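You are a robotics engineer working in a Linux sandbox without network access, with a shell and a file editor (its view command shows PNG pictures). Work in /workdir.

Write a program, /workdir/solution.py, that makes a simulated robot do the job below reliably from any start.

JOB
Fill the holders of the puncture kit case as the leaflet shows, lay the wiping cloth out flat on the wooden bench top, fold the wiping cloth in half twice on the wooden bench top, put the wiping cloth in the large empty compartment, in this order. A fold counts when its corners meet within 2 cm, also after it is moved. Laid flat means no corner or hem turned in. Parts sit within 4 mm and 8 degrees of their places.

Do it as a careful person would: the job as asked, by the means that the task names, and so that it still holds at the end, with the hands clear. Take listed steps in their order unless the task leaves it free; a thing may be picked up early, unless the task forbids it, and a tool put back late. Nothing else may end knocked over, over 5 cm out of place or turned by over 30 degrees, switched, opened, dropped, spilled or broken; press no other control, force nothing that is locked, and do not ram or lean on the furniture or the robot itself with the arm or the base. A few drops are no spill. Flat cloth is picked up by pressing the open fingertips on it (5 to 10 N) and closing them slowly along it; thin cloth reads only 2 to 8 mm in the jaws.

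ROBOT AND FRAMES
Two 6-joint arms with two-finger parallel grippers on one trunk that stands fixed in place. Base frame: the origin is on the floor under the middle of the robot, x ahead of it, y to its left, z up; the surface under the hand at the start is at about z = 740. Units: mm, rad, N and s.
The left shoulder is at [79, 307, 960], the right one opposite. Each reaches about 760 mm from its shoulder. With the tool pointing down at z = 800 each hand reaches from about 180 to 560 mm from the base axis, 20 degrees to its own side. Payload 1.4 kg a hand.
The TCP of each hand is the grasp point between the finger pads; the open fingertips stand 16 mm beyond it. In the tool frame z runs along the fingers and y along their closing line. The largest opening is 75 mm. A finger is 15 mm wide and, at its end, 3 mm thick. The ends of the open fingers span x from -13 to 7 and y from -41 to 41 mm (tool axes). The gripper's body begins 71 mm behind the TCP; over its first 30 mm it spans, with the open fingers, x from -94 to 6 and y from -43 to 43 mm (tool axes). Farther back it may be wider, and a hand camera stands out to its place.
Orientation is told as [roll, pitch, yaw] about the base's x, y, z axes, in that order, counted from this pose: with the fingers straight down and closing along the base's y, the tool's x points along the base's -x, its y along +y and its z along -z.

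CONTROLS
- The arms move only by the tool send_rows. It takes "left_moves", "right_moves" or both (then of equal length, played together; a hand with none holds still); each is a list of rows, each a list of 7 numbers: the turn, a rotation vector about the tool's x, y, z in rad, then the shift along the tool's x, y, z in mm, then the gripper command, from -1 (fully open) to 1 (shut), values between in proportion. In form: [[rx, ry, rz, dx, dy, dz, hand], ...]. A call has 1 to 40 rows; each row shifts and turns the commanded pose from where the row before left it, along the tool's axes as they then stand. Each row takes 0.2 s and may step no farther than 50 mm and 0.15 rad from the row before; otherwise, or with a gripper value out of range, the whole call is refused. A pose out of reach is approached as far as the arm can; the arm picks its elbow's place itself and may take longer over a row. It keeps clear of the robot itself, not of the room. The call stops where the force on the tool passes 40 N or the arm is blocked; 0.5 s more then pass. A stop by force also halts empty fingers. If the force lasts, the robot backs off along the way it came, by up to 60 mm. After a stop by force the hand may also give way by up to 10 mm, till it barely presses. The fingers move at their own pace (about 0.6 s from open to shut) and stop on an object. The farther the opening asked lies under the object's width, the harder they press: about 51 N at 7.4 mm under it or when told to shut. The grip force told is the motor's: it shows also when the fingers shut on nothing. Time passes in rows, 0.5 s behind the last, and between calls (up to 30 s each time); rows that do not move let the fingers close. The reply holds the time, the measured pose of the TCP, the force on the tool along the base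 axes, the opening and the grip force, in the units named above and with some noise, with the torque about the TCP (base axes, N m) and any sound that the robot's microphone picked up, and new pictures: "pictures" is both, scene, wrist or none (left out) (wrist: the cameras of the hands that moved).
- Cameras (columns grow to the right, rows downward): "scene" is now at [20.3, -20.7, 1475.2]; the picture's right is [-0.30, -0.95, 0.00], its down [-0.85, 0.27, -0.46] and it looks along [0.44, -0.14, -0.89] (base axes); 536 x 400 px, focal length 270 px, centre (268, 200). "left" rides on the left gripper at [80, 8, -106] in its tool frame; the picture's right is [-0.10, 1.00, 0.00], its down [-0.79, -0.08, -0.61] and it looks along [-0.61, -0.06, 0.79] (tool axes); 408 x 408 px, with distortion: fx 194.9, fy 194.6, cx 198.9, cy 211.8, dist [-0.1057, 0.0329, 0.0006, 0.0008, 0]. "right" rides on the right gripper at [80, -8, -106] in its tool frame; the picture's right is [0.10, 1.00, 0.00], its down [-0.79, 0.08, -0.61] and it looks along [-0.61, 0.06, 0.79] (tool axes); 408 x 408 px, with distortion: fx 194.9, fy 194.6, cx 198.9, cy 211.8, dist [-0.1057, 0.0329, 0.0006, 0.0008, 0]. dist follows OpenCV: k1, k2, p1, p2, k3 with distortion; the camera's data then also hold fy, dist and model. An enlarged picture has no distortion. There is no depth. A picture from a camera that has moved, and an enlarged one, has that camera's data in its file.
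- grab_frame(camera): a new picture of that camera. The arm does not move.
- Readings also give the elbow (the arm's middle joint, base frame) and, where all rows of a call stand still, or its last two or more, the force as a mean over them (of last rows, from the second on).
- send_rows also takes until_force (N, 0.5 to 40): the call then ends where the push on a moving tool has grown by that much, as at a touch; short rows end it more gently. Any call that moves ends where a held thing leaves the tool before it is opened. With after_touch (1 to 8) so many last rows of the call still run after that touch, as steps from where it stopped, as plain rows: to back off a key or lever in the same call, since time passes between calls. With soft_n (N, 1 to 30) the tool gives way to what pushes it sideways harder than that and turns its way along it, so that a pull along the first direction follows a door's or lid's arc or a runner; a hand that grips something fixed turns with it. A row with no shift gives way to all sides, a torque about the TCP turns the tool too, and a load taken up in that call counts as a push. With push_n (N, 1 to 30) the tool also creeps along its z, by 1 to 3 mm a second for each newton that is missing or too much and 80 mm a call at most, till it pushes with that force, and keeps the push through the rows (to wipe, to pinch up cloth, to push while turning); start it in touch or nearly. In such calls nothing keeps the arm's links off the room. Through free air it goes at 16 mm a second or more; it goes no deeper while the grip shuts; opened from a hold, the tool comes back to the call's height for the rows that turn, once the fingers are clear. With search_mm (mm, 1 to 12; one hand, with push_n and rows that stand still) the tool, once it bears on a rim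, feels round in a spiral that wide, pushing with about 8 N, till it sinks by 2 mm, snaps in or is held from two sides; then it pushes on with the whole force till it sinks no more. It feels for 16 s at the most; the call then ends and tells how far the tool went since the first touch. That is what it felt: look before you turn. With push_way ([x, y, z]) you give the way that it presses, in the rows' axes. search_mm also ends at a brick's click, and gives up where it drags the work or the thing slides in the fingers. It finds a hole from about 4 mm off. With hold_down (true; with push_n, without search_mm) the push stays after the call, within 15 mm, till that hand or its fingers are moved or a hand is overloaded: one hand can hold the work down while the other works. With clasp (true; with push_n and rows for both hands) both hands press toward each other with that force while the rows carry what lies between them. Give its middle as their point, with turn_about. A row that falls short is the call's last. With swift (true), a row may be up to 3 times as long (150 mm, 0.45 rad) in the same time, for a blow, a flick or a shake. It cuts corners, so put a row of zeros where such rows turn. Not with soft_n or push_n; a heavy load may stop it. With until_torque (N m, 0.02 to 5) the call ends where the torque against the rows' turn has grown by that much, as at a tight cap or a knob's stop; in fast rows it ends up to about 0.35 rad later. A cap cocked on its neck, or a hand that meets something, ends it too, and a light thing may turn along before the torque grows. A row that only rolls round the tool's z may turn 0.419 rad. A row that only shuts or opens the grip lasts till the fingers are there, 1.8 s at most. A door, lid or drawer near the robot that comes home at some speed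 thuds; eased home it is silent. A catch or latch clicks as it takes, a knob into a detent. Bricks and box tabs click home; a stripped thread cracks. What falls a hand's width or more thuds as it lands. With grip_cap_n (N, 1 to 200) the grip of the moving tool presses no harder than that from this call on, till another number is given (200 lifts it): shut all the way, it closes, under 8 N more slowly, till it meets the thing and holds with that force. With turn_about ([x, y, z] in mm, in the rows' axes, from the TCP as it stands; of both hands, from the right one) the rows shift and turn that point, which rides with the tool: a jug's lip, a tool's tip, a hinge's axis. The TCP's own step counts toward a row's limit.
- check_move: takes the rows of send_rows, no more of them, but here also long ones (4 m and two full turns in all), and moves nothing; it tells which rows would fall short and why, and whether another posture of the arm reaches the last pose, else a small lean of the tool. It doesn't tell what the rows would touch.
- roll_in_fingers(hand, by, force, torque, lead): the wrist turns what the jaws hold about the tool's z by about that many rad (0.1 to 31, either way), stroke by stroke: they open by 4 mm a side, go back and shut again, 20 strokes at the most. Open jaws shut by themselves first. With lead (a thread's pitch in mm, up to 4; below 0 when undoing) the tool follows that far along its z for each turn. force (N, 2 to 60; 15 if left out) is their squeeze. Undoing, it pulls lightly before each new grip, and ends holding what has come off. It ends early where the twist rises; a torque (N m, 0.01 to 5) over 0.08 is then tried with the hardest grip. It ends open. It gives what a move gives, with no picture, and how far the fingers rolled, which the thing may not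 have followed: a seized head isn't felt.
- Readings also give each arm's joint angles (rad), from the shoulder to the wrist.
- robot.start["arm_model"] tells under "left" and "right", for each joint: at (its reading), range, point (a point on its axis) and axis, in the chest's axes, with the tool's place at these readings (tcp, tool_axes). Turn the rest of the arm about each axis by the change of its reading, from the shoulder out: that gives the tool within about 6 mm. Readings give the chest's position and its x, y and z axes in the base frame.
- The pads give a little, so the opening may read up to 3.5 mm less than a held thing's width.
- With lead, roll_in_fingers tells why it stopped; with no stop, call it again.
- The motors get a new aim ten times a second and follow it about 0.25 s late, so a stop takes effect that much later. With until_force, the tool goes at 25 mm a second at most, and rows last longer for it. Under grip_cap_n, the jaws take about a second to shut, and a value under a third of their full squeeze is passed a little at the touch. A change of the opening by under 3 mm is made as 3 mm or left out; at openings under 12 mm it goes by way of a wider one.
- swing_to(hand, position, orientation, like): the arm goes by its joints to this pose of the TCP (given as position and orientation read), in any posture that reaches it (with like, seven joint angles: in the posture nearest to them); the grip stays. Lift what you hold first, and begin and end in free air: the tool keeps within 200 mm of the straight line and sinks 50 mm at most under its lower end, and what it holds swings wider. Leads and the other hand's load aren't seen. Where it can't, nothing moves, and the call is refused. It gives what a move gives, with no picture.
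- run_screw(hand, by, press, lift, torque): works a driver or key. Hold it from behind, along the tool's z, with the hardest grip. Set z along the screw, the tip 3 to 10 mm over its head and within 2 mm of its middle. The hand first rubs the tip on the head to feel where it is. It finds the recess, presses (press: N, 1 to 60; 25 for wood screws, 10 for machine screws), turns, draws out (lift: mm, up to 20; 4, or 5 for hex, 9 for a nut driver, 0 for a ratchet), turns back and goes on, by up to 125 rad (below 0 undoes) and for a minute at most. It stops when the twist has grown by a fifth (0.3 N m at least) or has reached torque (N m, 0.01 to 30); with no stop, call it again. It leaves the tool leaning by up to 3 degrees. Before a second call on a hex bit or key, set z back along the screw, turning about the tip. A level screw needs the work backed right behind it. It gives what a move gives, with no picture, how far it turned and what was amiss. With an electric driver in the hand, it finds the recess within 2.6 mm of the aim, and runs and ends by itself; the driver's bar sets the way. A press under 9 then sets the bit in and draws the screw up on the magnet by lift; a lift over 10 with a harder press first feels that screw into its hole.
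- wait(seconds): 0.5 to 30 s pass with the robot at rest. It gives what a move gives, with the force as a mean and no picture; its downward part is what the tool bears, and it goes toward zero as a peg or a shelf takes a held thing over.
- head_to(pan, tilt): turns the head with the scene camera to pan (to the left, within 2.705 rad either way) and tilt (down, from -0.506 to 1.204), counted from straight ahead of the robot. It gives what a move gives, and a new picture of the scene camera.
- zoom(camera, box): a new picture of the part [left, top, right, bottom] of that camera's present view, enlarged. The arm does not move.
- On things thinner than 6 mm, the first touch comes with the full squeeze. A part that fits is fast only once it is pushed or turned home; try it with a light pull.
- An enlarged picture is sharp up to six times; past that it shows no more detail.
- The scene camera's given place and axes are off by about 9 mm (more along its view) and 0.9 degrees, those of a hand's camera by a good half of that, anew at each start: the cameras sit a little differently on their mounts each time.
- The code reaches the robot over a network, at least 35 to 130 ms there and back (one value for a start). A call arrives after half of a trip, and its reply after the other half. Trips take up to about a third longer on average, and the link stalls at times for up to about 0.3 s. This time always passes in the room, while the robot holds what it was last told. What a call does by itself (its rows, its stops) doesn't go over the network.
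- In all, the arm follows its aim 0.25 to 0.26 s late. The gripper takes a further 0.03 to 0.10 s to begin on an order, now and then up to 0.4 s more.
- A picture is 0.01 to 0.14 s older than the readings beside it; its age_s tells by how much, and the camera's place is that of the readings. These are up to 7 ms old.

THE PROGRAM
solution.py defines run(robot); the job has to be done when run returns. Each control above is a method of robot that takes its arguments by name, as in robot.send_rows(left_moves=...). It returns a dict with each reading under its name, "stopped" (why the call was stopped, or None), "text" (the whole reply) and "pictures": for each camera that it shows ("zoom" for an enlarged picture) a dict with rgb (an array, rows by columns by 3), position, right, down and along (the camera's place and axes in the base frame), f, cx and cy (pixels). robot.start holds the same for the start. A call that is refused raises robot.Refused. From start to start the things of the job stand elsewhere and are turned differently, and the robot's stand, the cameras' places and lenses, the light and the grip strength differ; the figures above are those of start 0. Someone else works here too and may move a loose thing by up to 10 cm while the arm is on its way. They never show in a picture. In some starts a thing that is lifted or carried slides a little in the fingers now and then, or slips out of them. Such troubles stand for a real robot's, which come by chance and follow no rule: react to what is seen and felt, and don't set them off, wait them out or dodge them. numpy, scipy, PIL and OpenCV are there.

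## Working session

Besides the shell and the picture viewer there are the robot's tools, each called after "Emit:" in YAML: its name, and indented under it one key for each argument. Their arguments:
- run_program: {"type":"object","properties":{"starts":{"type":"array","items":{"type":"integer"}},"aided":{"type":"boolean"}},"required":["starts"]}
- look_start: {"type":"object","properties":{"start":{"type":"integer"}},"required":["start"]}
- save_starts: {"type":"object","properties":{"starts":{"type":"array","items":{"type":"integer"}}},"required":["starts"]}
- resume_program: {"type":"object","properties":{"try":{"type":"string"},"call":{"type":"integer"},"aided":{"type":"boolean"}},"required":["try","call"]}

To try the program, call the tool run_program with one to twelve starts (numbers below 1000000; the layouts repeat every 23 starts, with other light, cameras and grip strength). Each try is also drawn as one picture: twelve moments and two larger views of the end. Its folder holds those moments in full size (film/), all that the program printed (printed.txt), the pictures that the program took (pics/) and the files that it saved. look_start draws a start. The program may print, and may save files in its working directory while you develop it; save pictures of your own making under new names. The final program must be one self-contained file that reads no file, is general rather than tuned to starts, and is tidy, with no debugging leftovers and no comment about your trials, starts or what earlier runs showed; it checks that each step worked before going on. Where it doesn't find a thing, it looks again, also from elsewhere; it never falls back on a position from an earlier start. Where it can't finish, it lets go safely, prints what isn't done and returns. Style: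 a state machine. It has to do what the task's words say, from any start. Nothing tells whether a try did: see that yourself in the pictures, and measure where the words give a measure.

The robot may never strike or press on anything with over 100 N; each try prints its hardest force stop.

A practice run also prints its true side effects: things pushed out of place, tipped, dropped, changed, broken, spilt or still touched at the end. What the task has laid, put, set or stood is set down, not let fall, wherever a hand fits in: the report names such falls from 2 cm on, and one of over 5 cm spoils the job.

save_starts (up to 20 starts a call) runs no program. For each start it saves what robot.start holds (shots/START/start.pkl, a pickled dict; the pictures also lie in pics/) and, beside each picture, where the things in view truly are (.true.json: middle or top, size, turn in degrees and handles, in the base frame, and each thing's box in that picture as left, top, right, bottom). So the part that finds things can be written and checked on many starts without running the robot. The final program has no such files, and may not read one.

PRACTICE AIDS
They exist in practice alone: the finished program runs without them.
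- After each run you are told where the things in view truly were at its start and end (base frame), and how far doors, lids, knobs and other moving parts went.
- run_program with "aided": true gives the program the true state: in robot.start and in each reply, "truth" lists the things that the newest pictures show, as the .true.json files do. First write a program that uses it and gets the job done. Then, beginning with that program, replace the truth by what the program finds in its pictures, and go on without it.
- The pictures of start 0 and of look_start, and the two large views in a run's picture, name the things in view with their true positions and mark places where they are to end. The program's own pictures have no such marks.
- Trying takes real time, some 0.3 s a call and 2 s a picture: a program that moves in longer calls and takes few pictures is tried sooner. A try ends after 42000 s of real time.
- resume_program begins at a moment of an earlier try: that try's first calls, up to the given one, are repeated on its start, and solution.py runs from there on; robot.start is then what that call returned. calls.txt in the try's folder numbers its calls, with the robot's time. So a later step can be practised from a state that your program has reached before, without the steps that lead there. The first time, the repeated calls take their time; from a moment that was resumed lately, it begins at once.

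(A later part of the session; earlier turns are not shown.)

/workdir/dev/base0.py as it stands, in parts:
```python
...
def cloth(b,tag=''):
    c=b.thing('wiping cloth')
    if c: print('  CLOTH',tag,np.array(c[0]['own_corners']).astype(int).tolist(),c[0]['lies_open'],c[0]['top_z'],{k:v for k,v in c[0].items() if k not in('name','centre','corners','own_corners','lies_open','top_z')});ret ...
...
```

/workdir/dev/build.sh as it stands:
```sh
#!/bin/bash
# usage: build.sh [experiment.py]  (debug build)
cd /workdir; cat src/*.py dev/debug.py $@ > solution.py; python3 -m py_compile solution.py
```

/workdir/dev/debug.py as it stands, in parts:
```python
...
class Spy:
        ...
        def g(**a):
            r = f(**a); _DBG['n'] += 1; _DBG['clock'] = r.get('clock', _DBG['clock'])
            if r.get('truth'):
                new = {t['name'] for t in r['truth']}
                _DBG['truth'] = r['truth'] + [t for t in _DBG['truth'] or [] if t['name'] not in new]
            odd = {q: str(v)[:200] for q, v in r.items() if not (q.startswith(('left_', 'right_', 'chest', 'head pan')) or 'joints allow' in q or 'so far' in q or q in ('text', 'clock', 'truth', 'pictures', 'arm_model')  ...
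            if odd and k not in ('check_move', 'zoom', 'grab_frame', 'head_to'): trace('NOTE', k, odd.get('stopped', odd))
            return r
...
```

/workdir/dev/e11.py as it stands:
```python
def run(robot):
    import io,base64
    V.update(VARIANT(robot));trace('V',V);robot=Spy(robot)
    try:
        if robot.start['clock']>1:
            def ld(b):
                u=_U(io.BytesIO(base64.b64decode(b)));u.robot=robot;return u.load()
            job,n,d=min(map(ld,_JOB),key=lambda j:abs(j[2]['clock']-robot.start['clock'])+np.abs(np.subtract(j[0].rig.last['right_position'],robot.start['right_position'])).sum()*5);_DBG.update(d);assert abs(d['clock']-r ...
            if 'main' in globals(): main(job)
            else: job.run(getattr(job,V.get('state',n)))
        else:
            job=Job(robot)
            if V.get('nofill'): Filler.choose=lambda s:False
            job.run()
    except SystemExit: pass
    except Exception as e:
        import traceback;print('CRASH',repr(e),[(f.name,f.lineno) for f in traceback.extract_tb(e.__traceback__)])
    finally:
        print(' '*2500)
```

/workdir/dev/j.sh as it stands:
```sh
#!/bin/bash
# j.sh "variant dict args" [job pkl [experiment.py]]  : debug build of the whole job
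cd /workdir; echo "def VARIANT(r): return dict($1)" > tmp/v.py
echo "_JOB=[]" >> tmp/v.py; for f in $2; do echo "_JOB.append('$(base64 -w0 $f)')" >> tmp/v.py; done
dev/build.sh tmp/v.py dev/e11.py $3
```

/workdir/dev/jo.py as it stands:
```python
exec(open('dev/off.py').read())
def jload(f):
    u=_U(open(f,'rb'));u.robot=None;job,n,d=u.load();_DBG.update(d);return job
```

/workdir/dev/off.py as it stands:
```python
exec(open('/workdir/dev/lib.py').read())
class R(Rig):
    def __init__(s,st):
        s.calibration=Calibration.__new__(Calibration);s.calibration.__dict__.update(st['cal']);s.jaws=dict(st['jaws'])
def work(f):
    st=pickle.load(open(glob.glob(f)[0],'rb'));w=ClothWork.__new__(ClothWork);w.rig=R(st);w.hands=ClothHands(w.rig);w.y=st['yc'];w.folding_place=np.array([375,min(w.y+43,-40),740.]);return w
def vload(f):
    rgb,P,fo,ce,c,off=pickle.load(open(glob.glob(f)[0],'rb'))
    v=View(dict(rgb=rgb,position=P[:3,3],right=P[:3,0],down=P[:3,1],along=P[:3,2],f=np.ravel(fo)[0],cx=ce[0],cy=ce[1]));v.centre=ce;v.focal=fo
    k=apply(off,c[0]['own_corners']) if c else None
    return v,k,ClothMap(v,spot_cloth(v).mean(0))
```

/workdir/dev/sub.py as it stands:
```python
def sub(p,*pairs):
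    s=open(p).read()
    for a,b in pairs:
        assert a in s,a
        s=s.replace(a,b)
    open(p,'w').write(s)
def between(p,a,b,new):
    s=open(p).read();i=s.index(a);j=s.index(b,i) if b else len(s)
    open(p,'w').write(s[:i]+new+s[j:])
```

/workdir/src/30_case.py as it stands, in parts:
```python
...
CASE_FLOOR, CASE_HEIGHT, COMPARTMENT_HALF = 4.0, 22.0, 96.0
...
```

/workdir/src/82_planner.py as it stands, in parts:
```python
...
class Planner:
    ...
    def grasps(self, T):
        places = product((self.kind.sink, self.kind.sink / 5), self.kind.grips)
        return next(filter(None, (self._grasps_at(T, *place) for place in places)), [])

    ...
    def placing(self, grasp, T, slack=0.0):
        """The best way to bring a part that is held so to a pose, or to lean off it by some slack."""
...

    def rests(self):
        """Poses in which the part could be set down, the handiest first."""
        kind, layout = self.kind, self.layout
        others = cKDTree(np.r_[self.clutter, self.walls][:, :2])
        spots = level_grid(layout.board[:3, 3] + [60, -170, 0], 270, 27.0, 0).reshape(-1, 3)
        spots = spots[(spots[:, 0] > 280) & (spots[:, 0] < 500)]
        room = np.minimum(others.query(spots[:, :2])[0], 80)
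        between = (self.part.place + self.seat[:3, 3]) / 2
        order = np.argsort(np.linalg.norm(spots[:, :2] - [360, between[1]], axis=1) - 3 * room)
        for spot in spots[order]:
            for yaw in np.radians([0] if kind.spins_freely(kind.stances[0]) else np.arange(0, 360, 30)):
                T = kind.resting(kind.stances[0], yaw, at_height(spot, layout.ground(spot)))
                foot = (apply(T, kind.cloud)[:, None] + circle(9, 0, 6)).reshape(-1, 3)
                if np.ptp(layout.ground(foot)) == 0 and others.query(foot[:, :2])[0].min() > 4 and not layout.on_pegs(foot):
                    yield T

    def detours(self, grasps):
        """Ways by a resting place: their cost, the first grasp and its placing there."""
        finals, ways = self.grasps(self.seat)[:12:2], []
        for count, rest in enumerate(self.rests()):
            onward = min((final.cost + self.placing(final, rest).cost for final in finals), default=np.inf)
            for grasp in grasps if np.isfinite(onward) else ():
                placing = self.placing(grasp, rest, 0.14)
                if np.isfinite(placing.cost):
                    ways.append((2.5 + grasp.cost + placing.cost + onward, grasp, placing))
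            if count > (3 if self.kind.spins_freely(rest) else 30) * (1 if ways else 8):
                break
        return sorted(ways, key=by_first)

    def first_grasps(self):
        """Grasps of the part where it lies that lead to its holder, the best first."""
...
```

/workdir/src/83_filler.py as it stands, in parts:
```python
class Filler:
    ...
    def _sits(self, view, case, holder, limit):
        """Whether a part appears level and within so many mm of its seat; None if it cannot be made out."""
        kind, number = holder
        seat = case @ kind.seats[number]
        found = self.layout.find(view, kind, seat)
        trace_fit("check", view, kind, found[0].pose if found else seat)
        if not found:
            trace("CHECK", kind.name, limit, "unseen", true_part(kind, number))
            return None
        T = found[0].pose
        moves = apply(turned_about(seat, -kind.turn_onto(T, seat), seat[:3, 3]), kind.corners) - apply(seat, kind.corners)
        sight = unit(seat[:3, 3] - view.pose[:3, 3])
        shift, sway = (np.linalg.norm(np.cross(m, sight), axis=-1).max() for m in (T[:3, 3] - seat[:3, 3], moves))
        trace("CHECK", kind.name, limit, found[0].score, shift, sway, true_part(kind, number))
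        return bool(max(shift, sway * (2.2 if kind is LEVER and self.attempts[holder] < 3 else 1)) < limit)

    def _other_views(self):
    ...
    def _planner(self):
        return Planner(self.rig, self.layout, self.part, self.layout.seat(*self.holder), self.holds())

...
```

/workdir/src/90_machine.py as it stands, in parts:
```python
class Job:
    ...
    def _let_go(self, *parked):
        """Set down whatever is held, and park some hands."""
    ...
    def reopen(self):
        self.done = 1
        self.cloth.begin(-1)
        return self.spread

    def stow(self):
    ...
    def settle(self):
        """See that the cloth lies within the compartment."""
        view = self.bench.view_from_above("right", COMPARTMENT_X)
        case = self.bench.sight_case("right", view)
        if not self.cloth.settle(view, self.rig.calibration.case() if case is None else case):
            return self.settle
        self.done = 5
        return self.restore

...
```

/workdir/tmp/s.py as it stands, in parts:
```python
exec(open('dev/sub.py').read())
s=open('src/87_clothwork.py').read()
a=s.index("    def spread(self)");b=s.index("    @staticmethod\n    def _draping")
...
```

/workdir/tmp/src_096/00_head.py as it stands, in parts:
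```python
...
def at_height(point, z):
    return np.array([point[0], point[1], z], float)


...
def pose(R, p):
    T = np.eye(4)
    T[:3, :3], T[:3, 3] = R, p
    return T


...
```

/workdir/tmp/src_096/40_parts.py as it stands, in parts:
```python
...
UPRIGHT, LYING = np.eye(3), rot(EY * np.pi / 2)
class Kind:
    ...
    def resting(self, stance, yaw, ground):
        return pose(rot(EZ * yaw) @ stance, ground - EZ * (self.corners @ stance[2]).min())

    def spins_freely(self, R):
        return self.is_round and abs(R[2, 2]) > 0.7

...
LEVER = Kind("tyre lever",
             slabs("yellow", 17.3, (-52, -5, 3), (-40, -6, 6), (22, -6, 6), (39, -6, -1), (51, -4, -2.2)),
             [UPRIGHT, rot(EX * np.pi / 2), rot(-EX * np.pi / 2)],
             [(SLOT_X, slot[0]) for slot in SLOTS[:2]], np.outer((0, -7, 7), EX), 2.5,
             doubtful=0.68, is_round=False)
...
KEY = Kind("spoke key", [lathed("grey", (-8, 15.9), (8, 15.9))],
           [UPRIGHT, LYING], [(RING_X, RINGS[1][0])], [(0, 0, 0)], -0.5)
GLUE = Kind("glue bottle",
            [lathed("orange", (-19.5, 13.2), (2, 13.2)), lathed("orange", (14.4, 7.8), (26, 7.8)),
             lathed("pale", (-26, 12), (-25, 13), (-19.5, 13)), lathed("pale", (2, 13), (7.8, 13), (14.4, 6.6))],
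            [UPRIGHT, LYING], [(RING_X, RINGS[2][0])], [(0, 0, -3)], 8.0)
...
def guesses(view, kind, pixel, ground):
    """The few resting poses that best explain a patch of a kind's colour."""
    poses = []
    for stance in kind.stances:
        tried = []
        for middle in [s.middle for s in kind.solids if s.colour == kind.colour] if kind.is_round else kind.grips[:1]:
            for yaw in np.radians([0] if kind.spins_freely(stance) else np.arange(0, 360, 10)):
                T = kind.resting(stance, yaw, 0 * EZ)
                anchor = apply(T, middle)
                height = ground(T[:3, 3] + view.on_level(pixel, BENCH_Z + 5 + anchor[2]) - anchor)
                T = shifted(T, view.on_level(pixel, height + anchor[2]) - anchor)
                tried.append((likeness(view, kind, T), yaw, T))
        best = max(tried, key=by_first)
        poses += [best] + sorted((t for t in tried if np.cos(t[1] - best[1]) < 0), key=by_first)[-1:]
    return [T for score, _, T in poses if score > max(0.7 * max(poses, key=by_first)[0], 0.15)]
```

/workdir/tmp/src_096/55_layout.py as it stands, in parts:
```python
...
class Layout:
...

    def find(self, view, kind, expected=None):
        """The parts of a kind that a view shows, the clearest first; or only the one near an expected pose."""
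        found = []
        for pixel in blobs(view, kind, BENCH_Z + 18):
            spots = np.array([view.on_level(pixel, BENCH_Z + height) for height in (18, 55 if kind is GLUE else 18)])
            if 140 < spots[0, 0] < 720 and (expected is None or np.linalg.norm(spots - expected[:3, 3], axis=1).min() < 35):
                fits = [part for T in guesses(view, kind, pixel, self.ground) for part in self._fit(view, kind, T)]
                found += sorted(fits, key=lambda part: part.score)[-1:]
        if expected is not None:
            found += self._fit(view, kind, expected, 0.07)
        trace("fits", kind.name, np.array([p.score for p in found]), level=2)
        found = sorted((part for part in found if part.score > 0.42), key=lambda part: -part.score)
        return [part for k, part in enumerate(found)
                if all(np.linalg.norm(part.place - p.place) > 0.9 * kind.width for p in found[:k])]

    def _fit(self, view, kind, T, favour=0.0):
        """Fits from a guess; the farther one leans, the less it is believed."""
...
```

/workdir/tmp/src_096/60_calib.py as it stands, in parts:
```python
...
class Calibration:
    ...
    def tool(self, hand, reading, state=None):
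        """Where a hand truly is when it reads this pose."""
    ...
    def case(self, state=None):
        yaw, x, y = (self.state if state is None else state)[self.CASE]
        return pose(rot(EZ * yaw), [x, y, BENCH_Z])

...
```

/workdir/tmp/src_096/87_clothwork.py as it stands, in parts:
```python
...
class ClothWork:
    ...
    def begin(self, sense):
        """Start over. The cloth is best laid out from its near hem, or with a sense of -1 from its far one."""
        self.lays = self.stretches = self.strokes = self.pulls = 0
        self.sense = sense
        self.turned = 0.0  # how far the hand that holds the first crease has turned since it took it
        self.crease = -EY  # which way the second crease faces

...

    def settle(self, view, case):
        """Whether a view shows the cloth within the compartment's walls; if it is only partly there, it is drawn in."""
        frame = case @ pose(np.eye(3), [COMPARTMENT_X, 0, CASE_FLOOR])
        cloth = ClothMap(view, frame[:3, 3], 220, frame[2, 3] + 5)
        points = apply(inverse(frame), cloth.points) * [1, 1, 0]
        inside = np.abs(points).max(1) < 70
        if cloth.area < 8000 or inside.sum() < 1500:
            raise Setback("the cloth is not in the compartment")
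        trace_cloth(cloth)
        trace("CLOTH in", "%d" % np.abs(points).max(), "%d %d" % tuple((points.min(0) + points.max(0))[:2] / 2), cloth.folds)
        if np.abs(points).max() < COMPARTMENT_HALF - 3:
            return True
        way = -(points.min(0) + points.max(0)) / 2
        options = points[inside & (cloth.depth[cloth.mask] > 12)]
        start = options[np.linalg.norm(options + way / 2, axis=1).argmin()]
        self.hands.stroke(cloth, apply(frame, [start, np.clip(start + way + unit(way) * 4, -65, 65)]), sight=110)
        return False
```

```bash
cd /workdir && cat > tmp/t9.py <<'E'
exec(open('dev/jo.py').read())
import time
j=jload('runs/092_start48/0674_jsurvey.pkl');f=j.filler
p=f._planner();g=p.grasps(f.part.pose);print(len(g),[(round(x.cost,1),x.hand,np.round(x.tool[:3,2],1), np.round(x.hold[:3,2],1)) for x in g[:30]])
print(len(p.grasps(p.seat)),len(list(p.rests())))
for r in islice(p.rests(),4): print(r[:3,3],[round(p.placing(x,r,0.14).cost,1) for x in g])
E
python3 tmp/t9.py
```

```text
20 [(0.5, 'right', array([ 0.1,  0.1, -1. ]), array([-0.9,  0. ,  0.4])), (0.8, 'left', array([-0.2, -0.1, -1. ]), array([ 1. , -0. ,  0.2])), (0.8, 'left', array([ 0.1,  0.1, -1. ]), array([-0.9,  0. ,  0.4])), (0.8, 'right', array([ 0.2,  0.1, -1. ]), array([-0.8,  0. ,  0.5])), (0.9, 'left', array([-0.2, -0.2, -1. ]), array([ 1. , -0. ,  0.1])), (1.1, 'left', array([-0.1, -0.1, -1. ]), array([ 1. , -0. ,  0.3])), (1.1, 'left', array([-0.3, -0.2, -0.9]), array([ 1., -0., -0.])), (1.2, 'right', array([-0., -0., -1.]), array([-0.9,  0. ,  0.4])), (1.2, 'left', array([ 0.2,  0.1, -1. ]), array([-0.8,  0. ,  0.5])), (1.4, 'right', array([-0.1, -0.1, -1. ]), array([-1. ,  0. ,  0.3])), (1.4, 'left', array([-0.4, -0.3, -0.9]), array([ 1. , -0. , -0.1])), (1.5, 'left',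 array([-0., -0., -1.]), array([-0.9,  0. ,  0.4])), (1.6, 'right', array([-0.2, -0.1, -1. ]), array([-1. ,  0. ,  0.2])), (1.7, 'left', array([-0.1, -0.1, -1. ]), array([-1. ,  0. ,  0.3])), (1.7, 'left', array([-0.4, -0.3, -0.8]), array([ 1. , -0. , -0.2])), (1.9, 'left', array([-0.2, -0.1, -1. ]), array([-1. ,  0. ,  0.2])), (1.9, 'right', array([-0.2, -0.2, -1. ]), array([-1. ,  0. ,  0.1])), (2.0, 'left', array([-0.5, -0.4, -0.8]), array([ 0.9, -0. , -0.3])), (2.2, 'left', array([-0.2, -0.2, -1. ]), array([-1. ,  0. ,  0.1])), (2.6, 'left', array([-0.6, -0.4, -0.7]), array([ 0.9, -0. , -0.4]))]
34 69
[ 356.5  -237.78  766.  ] [inf, inf, inf, inf, inf, inf, inf, inf, inf, inf, inf, inf, inf, inf, inf, inf, inf, inf, inf, inf]
[ 383.5  -237.78  766.  ] [inf, inf, inf, inf, inf, inf, inf, inf, inf, inf, inf, inf, inf, inf, inf, inf, inf, inf, inf, inf]
[ 329.5  -237.78  766.  ] [inf, inf, inf, inf, inf, inf, inf, inf, inf, inf, inf, inf, inf, inf, inf, inf, inf, inf, inf, inf]
[ 410.5  -237.78  766.  ] [inf, inf, inf, inf, inf, inf, inf, inf, inf, inf, inf, inf, inf, inf, inf, inf, inf, inf, inf, inf]
```

```bash
cd /workdir && cat > tmp/ed.py <<'E'
exec(open('dev/sub.py').read())
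sub('src/82_planner.py',
('''    def rests(self):
        """Poses in which the part could be set down, the handiest first."""''','''    def rests(self, stance):
        """Poses in which the part could be set down in a stance, the handiest first."""'''),
('''kind.spins_freely(kind.stances[0]) else''','''kind.spins_freely(stance) else'''),
('''T = kind.resting(kind.stances[0], yaw,''','''T = kind.resting(stance, yaw,'''),
('''        """Ways by a resting place: their cost, the first grasp and its placing there."""
        finals, ways = self.grasps(self.seat)[:12:2], []
        for count, rest in enumerate(self.rests()):
            onward = min((final.cost + self.placing(final, rest).cost for final in finals), default=np.inf)
''','''        """Ways by a resting place: their cost, the first grasp and its placing there.

        Where none leads on to the holder, the part is merely laid out in the open.
        """
        stances = self.kind.stances
        return self._ways_by(stances[0], grasps, self.grasps(self.seat)[:12:2]) or self._ways_by(stances[-1], grasps[:8], [])

    def _ways_by(self, stance, grasps, finals):
        ways = []
        for count, rest in enumerate(self.rests(stance)):
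            onward = min((final.cost + self.placing(final, rest).cost for final in finals), default=20)
'''))
E
python3 tmp/ed.py; cat > tmp/t9.py <<'E'
exec(open('dev/jo.py').read())
import time
j=jload('runs/092_start48/0674_jsurvey.pkl');f=j.filler
t=time.time();p=f._planner();g=p.first_grasps();print(len(g),g[0].cost,time.time()-t)
w=p.detours(g[:1]);T=w[0][2].tool@g[0].hold;print(T[:3,3],T[:3,2])
for yaw in range(0,360,30):
    f.part.pose=GLUE.resting(LYING,np.radians(yaw),at_height(T[:3,3],740));t=time.time();g=f._planner().first_grasps();print(yaw,np.round(f.part.pose[:3,2],1),len(g),g and round(g[0].cost,1),round(time.time()-t))
E
python3 tmp/t9.py
```

```text
3 23.928216993025664 5.23017692565918
[ 329.5  -237.78  753.2 ] [ 0.87  0.5  -0.  ]
0 [1. 0. 0.] 2 6.5 1
30 [0.9 0.5 0. ] 1 6.5 1
60 [0.5 0.9 0. ] 1 6.5 1
90 [0. 1. 0.] 1 6.5 2
120 [-0.5  0.9  0. ] 4 6.5 2
150 [-0.9  0.5  0. ] 3 6.4 2
180 [-1.  0.  0.] 2 7.0 1
210 [-0.9 -0.5  0. ] 3 6.4 2
240 [-0.5 -0.9  0. ] 1 4.5 0
270 [-0. -1.  0.] 7 5.1 2
300 [ 0.5 -0.9  0. ] 3 6.4 2
330 [ 0.9 -0.5  0. ] 3 6.4 2
```

```bash
cd /workdir && cat > tmp/t9.py <<'E'
import glob,re,numpy as np
rows=[]
for f in glob.glob('runs/0[3-9]*/printed.txt'):
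    for l in open(f):
        m=re.search(r'CHECK (\w+ \w+) ([\d.]+) ([\d.]+) ([\d.]+) ([\d.]+) \(\[(-?\d+), (-?\d+), (-?\d+)\], (\d+)',l)
        if m and int(f[5:8])>=36: rows.append((m[1],*map(float,m.groups()[1:]),f[5:17]))
for kind in ('spoke key','glue bottle','patch tin','tyre lever','gas cartridge'):
  for scene in (0,1):
    R=[r for r in rows if r[0]==kind and (r[1]==4.2)==scene]
    bad=lambda r: np.linalg.norm(r[5:8])>3.6 or (r[8]>7 and r[8]<173 and kind!='gas cartridge')
    G=np.array([r[3:5] for r in R if not bad(r)]);B=[(r[3],r[4],r[8]) for r in R if bad(r) and r[3]<12]
    print(kind,'scene' if scene else 'hand',len(G),'shift',np.percentile(G[:,0],[50,90,97,100]).round(1),'sway',np.percentile(G[:,1],[50,90,97,100]).round(1),'BAD',B[:9])
E
python3 tmp/t9.py
```

```text
spoke key hand 33 shift [1.5 2.7 2.9 3. ] sway [0.4 1.5 1.6 1.9] BAD [(1.01, 2.3, 19.0), (0.71, 4.28, 20.0)]
spoke key scene 135 shift [1.4 2.7 4.6 4.9] sway [0.3 0.9 1.5 2.4] BAD [(0.91, 3.66, 19.0), (0.88, 3.58, 19.0)]
glue bottle hand 32 shift [1.7 2.2 2.4 2.6] sway [0.8 1.5 1.8 1.8] BAD []
glue bottle scene 38 shift [1.4 1.9 2.  2.1] sway [0.5 0.9 1.  1.2] BAD []
patch tin hand 37 shift [0.6 1.2 1.4 3.8] sway [0.3 0.7 0.7 4.5] BAD [(11.09, 0.31, 0.0), (8.52, 3.18, 11.0)]
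patch tin scene 184 shift [1.1 2.  2.  2.2] sway [0.3 0.4 0.7 0.8] BAD [(1.09, 0.31, 0.0)]
tyre lever hand 79 shift [1.2 2.2 2.8 4.6] sway [0.4 0.7 1.  1.6] BAD [(4.08, 5.04, 6.0), (1.13, 3.96, 6.0)]
tyre lever scene 713 shift [0.9 1.7 1.9 2.8] sway [ 0.7  0.9  1.2 96.7] BAD [(3.52, 4.17, 6.0), (2.81, 3.62, 6.0), (2.83, 3.53, 6.0), (3.51, 4.25, 6.0)]
gas cartridge hand 72 shift [1.6 2.8 3.  3. ] sway [0.5 1.6 2.4 2.8] BAD [(1.01, 0.32, 9.0)]
gas cartridge scene 505 shift [1.4 2.4 2.6 2.8] sway [0.3 0.7 1.1 1.3] BAD [(0.23, 0.09, 9.0), (0.28, 0.05, 9.0)]
```

```bash
cd /workdir && cat > tmp/ed.py <<'E'
exec(open('dev/sub.py').read())
sub('src/55_layout.py',
('''    def find(self, view, kind, expected=None):
        """The parts of a kind that a view shows, the clearest first; or only the one near an expected pose."""''',
'''    def find(self, view, kind, expected=None, favour=0.07):
        """The parts of a kind that a view shows, the clearest first; or only those near an expected pose, which is favoured."""'''),
('''self._fit(view, kind, expected, 0.07)''','''self._fit(view, kind, expected, favour)'''))
sub('src/83_filler.py',
('''        found = self.layout.find(view, kind, seat)
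''','''        found = self.layout.find(view, kind, seat, 0.25 if holder in self.seated else 0.07)
'''),
('''        return bool(max(shift, sway * (2.2 if kind is LEVER and self.attempts[holder] < 3 else 1)) < limit)
''','''        if kind is KEY:  # its dark side can pass for a part of its top
            shift *= 0.65
        if self.attempts[holder] < 3:
            sway *= {LEVER: 2.2, KEY: 1.6}.get(kind, 1)
        return bool(max(shift, sway) < limit)
'''))
sub('src/87_clothwork.py',
('''    def settle(self, view, case):
        """Whether a view shows the cloth within the compartment's walls; if it is only partly there, it is drawn in."""''',
'''    def settle(self, view, case, leeway):
        """Whether a view shows the cloth within the compartment's walls; if it is only partly there, it is drawn in."""'''),
('''< COMPARTMENT_HALF - 3:''','''< COMPARTMENT_HALF + leeway:'''))
sub('src/90_machine.py',
('''self.rig.calibration.case() if case is None else case):''','''self.rig.calibration.case() if case is None else case, self.visits["settle"]):'''),
('''        self.done = 1
        self.cloth.begin(-1)
''','''        self.done = 1
        self._let_go()
        self.cloth.begin(-1)
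'''))
E
python3 tmp/ed.py; cat tmp/t6.py; python3 tmp/t6.py 2>&1 | tail -30; cat src/50_cloth.py
```

```text
exec(open('dev/fake.py').read())
for s in range(23):
    sv=survey(s+23);C=sv['case'];t=[t for t in sv['truth'] if t['name']=='puncture parts board'][0]
    B=pose(rot(EZ*np.radians(t['yaw']+90)),[*t['centre'][:2],740])
    y=min(0.0, t['centre'][1]-112-90*abs(B[1,0]) - 173)
    out=[]
    job=fake('runs/090_start32/0177_jstow.pkl');w=job.cloth;w.y=y;f=job.rig.robot
    gy=y-380-150*abs(C[1,0])
    for gx in (415,365):
        job.rig.calibration.case=lambda:pose(C[:3,:3],[gx,gy,740])
        w.begin(0);job.seen=[rect(np.array([440,y+49]),0.02,(68,68))];w.hands.grips={};w.look();f.reset()
        try: w.stow();out.append('%.2f lean %.1f'%(f.m['right'],np.arccos(-f.T['right'][2,2])))
        except Setback as e: out.append(str(e))
    print(s,int(y),int(gy),int(np.degrees(heading(C[:3,0]))),out)
0 -268 -674 10 ['0.22 lean 0.4', '0.22 lean 0.3']
1 -110 -559 -152 ['0.20 lean 0.0', '0.20 lean 0.0']
2 -110 -492 0 ['0.20 lean 0.0', '0.20 lean 0.0']
3 0 -404 -9 ['0.19 lean 0.0', '0.19 lean 0.0']
4 0 -383 1 ['0.19 lean 0.0', '0.19 lean 0.0']
5 -162 -547 2 ['0.22 lean 0.1', '0.22 lean 0.0']
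6 -217 -636 -15 ['0.22 lean 0.4', '0.22 lean 0.2']
7 -114 -503 -3 ['0.20 lean 0.1', '0.20 lean 0.0']
8 -64 -474 11 ['0.20 lean 0.0', '0.20 lean 0.0']
9 -260 -680 15 ['0.22 lean 0.4', '0.22 lean 0.3']
10 -214 -624 168 ['0.22 lean 0.0', '0.13 lean 0.1']
11 -63 -468 -9 ['0.20 lean 0.0', '0.20 lean 0.0']
12 -160 -585 17 ['0.22 lean 0.2', '0.22 lean 0.1']
13 -138 -547 11 ['0.22 lean 0.2', '0.22 lean 0.0']
14 -112 -518 10 ['0.20 lean 0.1', '0.20 lean 0.0']
15 -122 -537 -13 ['0.20 lean 0.1', '0.20 lean 0.0']
16 -67 -463 6 ['0.20 lean 0.0', '0.20 lean 0.0']
17 -169 -554 -1 ['0.22 lean 0.2', '0.22 lean 0.0']
18 -267 -663 -173 ['0.22 lean 0.0', '0.12 lean 0.0']
19 -169 -583 -12 ['0.22 lean 0.2', '0.22 lean 0.1']
20 -214 -630 13 ['0.22 lean 0.4', '0.22 lean 0.2']
21 -212 -597 1 ['0.22 lean 0.3', '0.22 lean 0.1']
22 0 -393 -5 ['0.19 lean 0.0', '0.19 lean 0.0']


# ----------------------------------------------------------------------------- the cloth

CLOTH_SIDE = 276.0
# The right, far, left and near side after one fold and after two, and how far they may be off.
FOLDED_SIDES = (((134, 276, 140, 276), (16, 16, 11, 18)), ((145, 134, 145, 134), (14, 14, 14, 14)))


def cloth_mask(rgb, seen, pitch, least=0.19):
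    """The red cloth with its white stripes and its sheen, in a top view."""
    redness, warmth = hues(rgb)
    red = morph((redness > least + 0.8 * np.maximum(warmth, 0.1)) & seen, cv2.MORPH_OPEN, 1)
    if not red.any():
        return red
    red &= rgb[..., 0] > 0.3 * np.median(rgb[red, 0])
    sheen = (redness > 0.08 + 1.1 * np.abs(warmth)) & (rgb[..., 0] > 0.8 * np.median(rgb[red, 0]))
    glare = (redness > 0.06 + 0.9 * np.abs(warmth)) & (rgb[..., 0] > 240)
    red |= seen & (sheen & morph(red, cv2.MORPH_DILATE, 16 / pitch) | morph(glare, cv2.MORPH_OPEN, 2))
    return ndimage.binary_fill_holes(morph(red, cv2.MORPH_CLOSE, 9 / pitch))


def spot_cloth(view):
    """The points of the bench that the cloth covers in a wide view, or None."""
    pitch = 4.0
    grid = level_grid((500, -100), 720, pitch, BENCH_Z)
    pixels = view.project(grid)
    seen = view.shows(pixels) & (np.abs(grid[..., 0] - 500) < 400)
    mask = morph(cloth_mask(sample(view.rgb, pixels), seen, pitch, 0.09), cv2.MORPH_CLOSE, 16 / pitch)
    mask = largest(morph(mask, cv2.MORPH_OPEN, 24 / pitch))
    return grid[mask] if mask.sum() * pitch ** 2 > 6000 else None


class Hem:
    """The stretch of the cloth's outline from one corner to another, anticlockwise."""

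    def __init__(self, cloth, first, last):
        count = len(cloth.outline)
        self.points = cloth.outline[(first + np.arange((last - first) % count + 1)) % count]
        self.ends = self.points[[0, -1]]
        self.middle = self.ends.mean(0)
        self.length = np.linalg.norm(self.ends[1] - self.ends[0])
        self.along = unit(self.ends[1] - self.ends[0])
        self.outward = np.cross(self.along, EZ)
        self.sag = np.abs((self.points - self.middle) @ self.outward).max()
        self.corners, self.turns, self.cloth = (first, last), cloth.turns[[first, last]], cloth

    @cached_property
    def flaws(self):
        """About zero for a whole, straight hem between sharp corners."""
        return (abs(self.length - CLOTH_SIDE + 4) / 30 + self.sag / 20 + 6 * self.slant
                + np.maximum(1.35 - self.turns, 0).sum() * 1.5)

    @property
    def slant(self):
        """How far the stripes beside it are from running along or across it, as they do at a true hem."""
        points, grain = self.cloth.grain
        beside = (points - self.middle) @ self.outward > -55
        return abs(np.angle(grain[beside].sum() * np.exp(-4j * heading(self.along)))) / 4

    @property
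    def line(self):
        """The straight line through its middle stretch, as (a, b, c) with a x + b y + c = 0."""
        parts = np.array_split(self.points, 8)
        first, last = (at_height(np.concatenate(part).mean(0), 1) for part in (parts[1:4], parts[4:7]))
        return np.cross(first, last)

    def end_for(self, hand):
        """The corner on a hand's side, and how far the hem is askew there."""
        sense = 1 if self.along[1] * SIDE[hand] < 0 else -1
        points = self.points[::sense][:46]
        return points[0], wrap(heading(sense * (points[-1] - points[len(points) // 6])) - heading(self.along))


class ClothMap:
    """The cloth as seen from above, on a grid of millimetres."""

    def __init__(self, view, centre, half=300, z=BENCH_Z + 2):
        self.view = view
        self.grid = level_grid(np.round(centre[:2]), half, 1.0, z)
        pixels = view.project(self.grid)
        self.seen = view.shows(pixels)
        self.rgb = sample(view.smooth, pixels)
        self.red = cloth_mask(self.rgb, self.seen, 1.0)
        self.mask = largest(self.red)
        self.points = self.grid[self.mask]
        self.area = len(self.points)

    @cached_property
    def outline(self):
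        """Points a millimetre apart, anticlockwise."""
        cells = cv2.findContours(self.mask.astype(np.uint8), cv2.RETR_EXTERNAL, cv2.CHAIN_APPROX_NONE)[0][0][:, 0]
        ring = ndimage.gaussian_filter1d(self.grid[cells[:, 1], cells[:, 0]], 1.5, axis=0, mode="wrap")
        run = np.r_[0, np.cumsum(np.linalg.norm(np.diff(ring, axis=0), axis=1))]
        return np.stack([np.interp(np.arange(run[-1]), run, ring[:, k]) for k in range(3)], 1)

    @cached_property
    def turns(self):
        ahead = np.roll(self.outline, -22, axis=0) - self.outline
        return wrap(heading(ahead.T) - heading(np.roll(ahead, 22, axis=0).T))

    @cached_property
    def corners(self):
        """Places along the outline where it turns sharply."""
        highest = ndimage.maximum_filter1d(self.turns, 51, mode="wrap")
        return np.nonzero((self.turns == highest) & (self.turns > 0.5))[0]

    @cached_property
    def depth(self):
        """How far each cell lies inside the outline; negative outside."""
        return ndimage.distance_transform_edt(self.mask) - ndimage.distance_transform_edt(~self.mask)

    @cached_property
    def grain(self):
        """Points inside the cloth, and the edges of its stripes there as complex numbers of four times their angle."""
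        inside = self.depth > 6
        slopes = np.gradient(ndimage.gaussian_filter(self.rgb[..., 1] / (self.rgb[..., 0] + 1), 1.5))
        slope = (slopes[0] + 1j * slopes[1])[inside]
        return self.grid[inside], np.abs(slope) ** 2 * np.exp(4j * np.angle(slope))

    def _at(self, field, points):
        return sample(field.astype(np.float32), (points - self.grid[0, 0])[..., 1::-1])

    def depth_at(self, points):
        return self._at(self.depth, points)

    def halfway(self, point, way):
        """The middle of a line across the flat cloth. What the line lacks in length lies in waves, told by their sheen."""
        line = point + np.outer(np.arange(-180, 180), way)
        line = line[self.depth_at(line) > 0]
        redness = self._at(ndimage.gaussian_filter(hues(self.rgb)[0], 2), line)
        waves = ((redness / np.median(redness) - 1) ** 2 + 1e-4) * (self.depth_at(line) > 6)
        run = np.cumsum(1 + max(CLOTH_SIDE - len(line), 0) * waves / waves.sum())
        return line[np.searchsorted(run, run[-1] / 2)]

    def hold_near(self, point, outward, depth, around=16):
        """The nearest place for a fingertip that has so much cloth ahead of it and some on all sides."""
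        near = self.points[np.linalg.norm(self.points - point, axis=1) < depth + 50]
        lack = np.maximum(around - self.depth_at(near), 0) + np.maximum(-self.depth_at(near + outward * depth), 0)
        return near[(np.linalg.norm(near - point, axis=1) + 5 * lack).argmin()]

    def hems(self):
        return [Hem(self, first, last) for first in self.corners for last in self.corners if first != last]

    @cached_property
    def sides(self):
        """The four sides of a roughly rectangular outline."""
        yaw = np.radians(cv2.minAreaRect(self.outline[:, :2].astype(np.float32))[2])
        tips = [(self.outline @ (rot(EZ * (yaw + np.pi * (0.25 + k / 2))) @ EX)).argmax() for k in range(5)]
        return [Hem(self, first, last) for first, last in zip(tips, tips[1:])]

    def side_facing(self, direction):
        return max(self.sides, key=lambda side: side.outward @ direction)

    @property
    def unevenness(self):
        """Under one where the cloth lies flat with no corner or hem turned in."""
        return max((1 - self.area / CLOTH_SIDE ** 2) / 0.045,
                   *((CLOTH_SIDE - side.length) / 18 for side in self.sides),
                   *(side.sag / 9 for side in self.sides),
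                   *((1.5 - side.turns[0]) / 0.42 for side in self.sides))

    @cached_property
    def box(self):
        """Where the lines of the sides meet: near right, far right, far left and near left."""
        first = self.sides.index(self.side_facing(-EX))
        lines = [side.line for side in (self.sides * 3)[first:first + 5]]
        return np.array([at_height(point / point[2], self.grid[0, 0, 2]) for point in map(np.cross, lines, lines[1:])])

    @property
    def folds(self):
        """How often it is neatly folded in half, judged by its outline: once, twice, or else 0."""
        lengths = np.linalg.norm(self.box - np.roll(self.box, -1, 0), axis=1)
        once, twice = (np.abs((lengths - size) / leeway).max() for size, leeway in FOLDED_SIDES)
        trace("CLOTH", "sides %d %d %d %d" % tuple(lengths))
        return 0 if max(side.sag for side in self.sides) > 18 else 1 if once < 1 else 2 if twice < 1 else 0

    def shift_in(self, view, point, radius):
        """How far a point appears shifted in another view, judged by the outline around it; None if that is not there."""
        local = ClothMap(view, point, radius + 15, self.grid[0, 0, 2])
        edge = (local.red ^ morph(local.red, cv2.MORPH_ERODE, 1)) & ndimage.binary_erosion(local.seen, iterations=6)
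        edge = local.grid[edge & (np.linalg.norm(local.grid - point, axis=-1) < radius)]
        if len(edge) < 20:
            return None
        edge = edge[::len(edge) // 200 + 1]
        shifts = level_grid((0, 0), 20, 2.0, 0.0).reshape(-1, 3)
        misses = np.minimum(np.abs(self.depth_at(edge[None] - shifts[:, None]) - 1), 5.0).mean(1)
        fit = np.r_[shifts[(misses + 0.05 * np.linalg.norm(shifts, axis=1)).argmin(), :2], 0, 0]
        modes = np.array(np.broadcast_arrays(EX, EY, np.cross(EZ, edge - point), edge - point))
        prior = np.diag(np.array([5, 5, 0.02, 0.03]) ** -2.0) * len(edge) / 4
        for _ in range(8):
            moved = edge - np.tensordot(fit, modes, 1)
            errors = self.depth_at(moved) - 1
            inward = sum(np.outer(self.depth_at(moved + 6 * e) - self.depth_at(moved - 6 * e), e) / 12 for e in (EX, EY))
            slopes, weights = (modes * inward).sum(-1), 1 / (1 + (errors / 2) ** 2)
            fit += np.linalg.solve(slopes * weights @ slopes.T + prior, slopes * weights @ errors - prior @ fit)
        trace("shift_in", fit * [1, 1, 57, 100], np.median(np.abs(errors)))
        return at_height(fit, 0) if np.median(np.abs(errors)) < 2.5 + 250 / radius else None
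```

```bash
cd /workdir && dev/j.sh "pics=1,nofill=1" && tail -5 solution.py | cut -c1-100 && cat dev/k.py
```

```text
    except SystemExit: pass
    except Exception as e:
        import traceback;print('CRASH',repr(e),[(f.name,f.lineno) for f in traceback.extract_tb(e.__
    finally:
        print(' '*2500)
# compact cloth log
import sys,re
for d in sys.argv[1:]:
    out=[];last=None
    for l in open(d+'/printed.txt'):
        m=re.match(r'\[(\d+) \d+s\] (.*)',l.strip())
        if l.startswith(('CRASH','Not done','The kit')): out.append(l.strip()[:300])
        if not m: continue
        n,t=m.groups()
        if t.startswith('SETBACK'): out.append(n+' !'+t[8:70])
        elif t.startswith('STATE') and t[6:] in('fold_once','fold_twice','stow','reopen'): out.append('\n  @'+n+t[5:])
        elif t.startswith('stroke'): out.append('S'+t[7]+'/'.join(t.split()[2:4]))
        elif t.startswith('pinch') and not 1.6<float(t.split()[-1])<3: out.append('w'+t.split()[-1])
        elif t.startswith('CLOTH'):
            t=t[6:];m=re.match(r'(\d+) u (\S+)',t)
            if m:
                if (m[1],m[2])!=last: out.append('[%s %sk u%s]'%(n,m[1],m[2]) if int(m[1])>60 else '[%s %sk]'%(n,m[1]))
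                last=m[1],m[2]
            elif t.startswith('lay '): out.append('L')
            elif t.startswith(('hang','laid','gripped','smooth','stretch')): pass
            else: out.append(t)
    print(d.split('start')[1]+':',' '.join(out))
```

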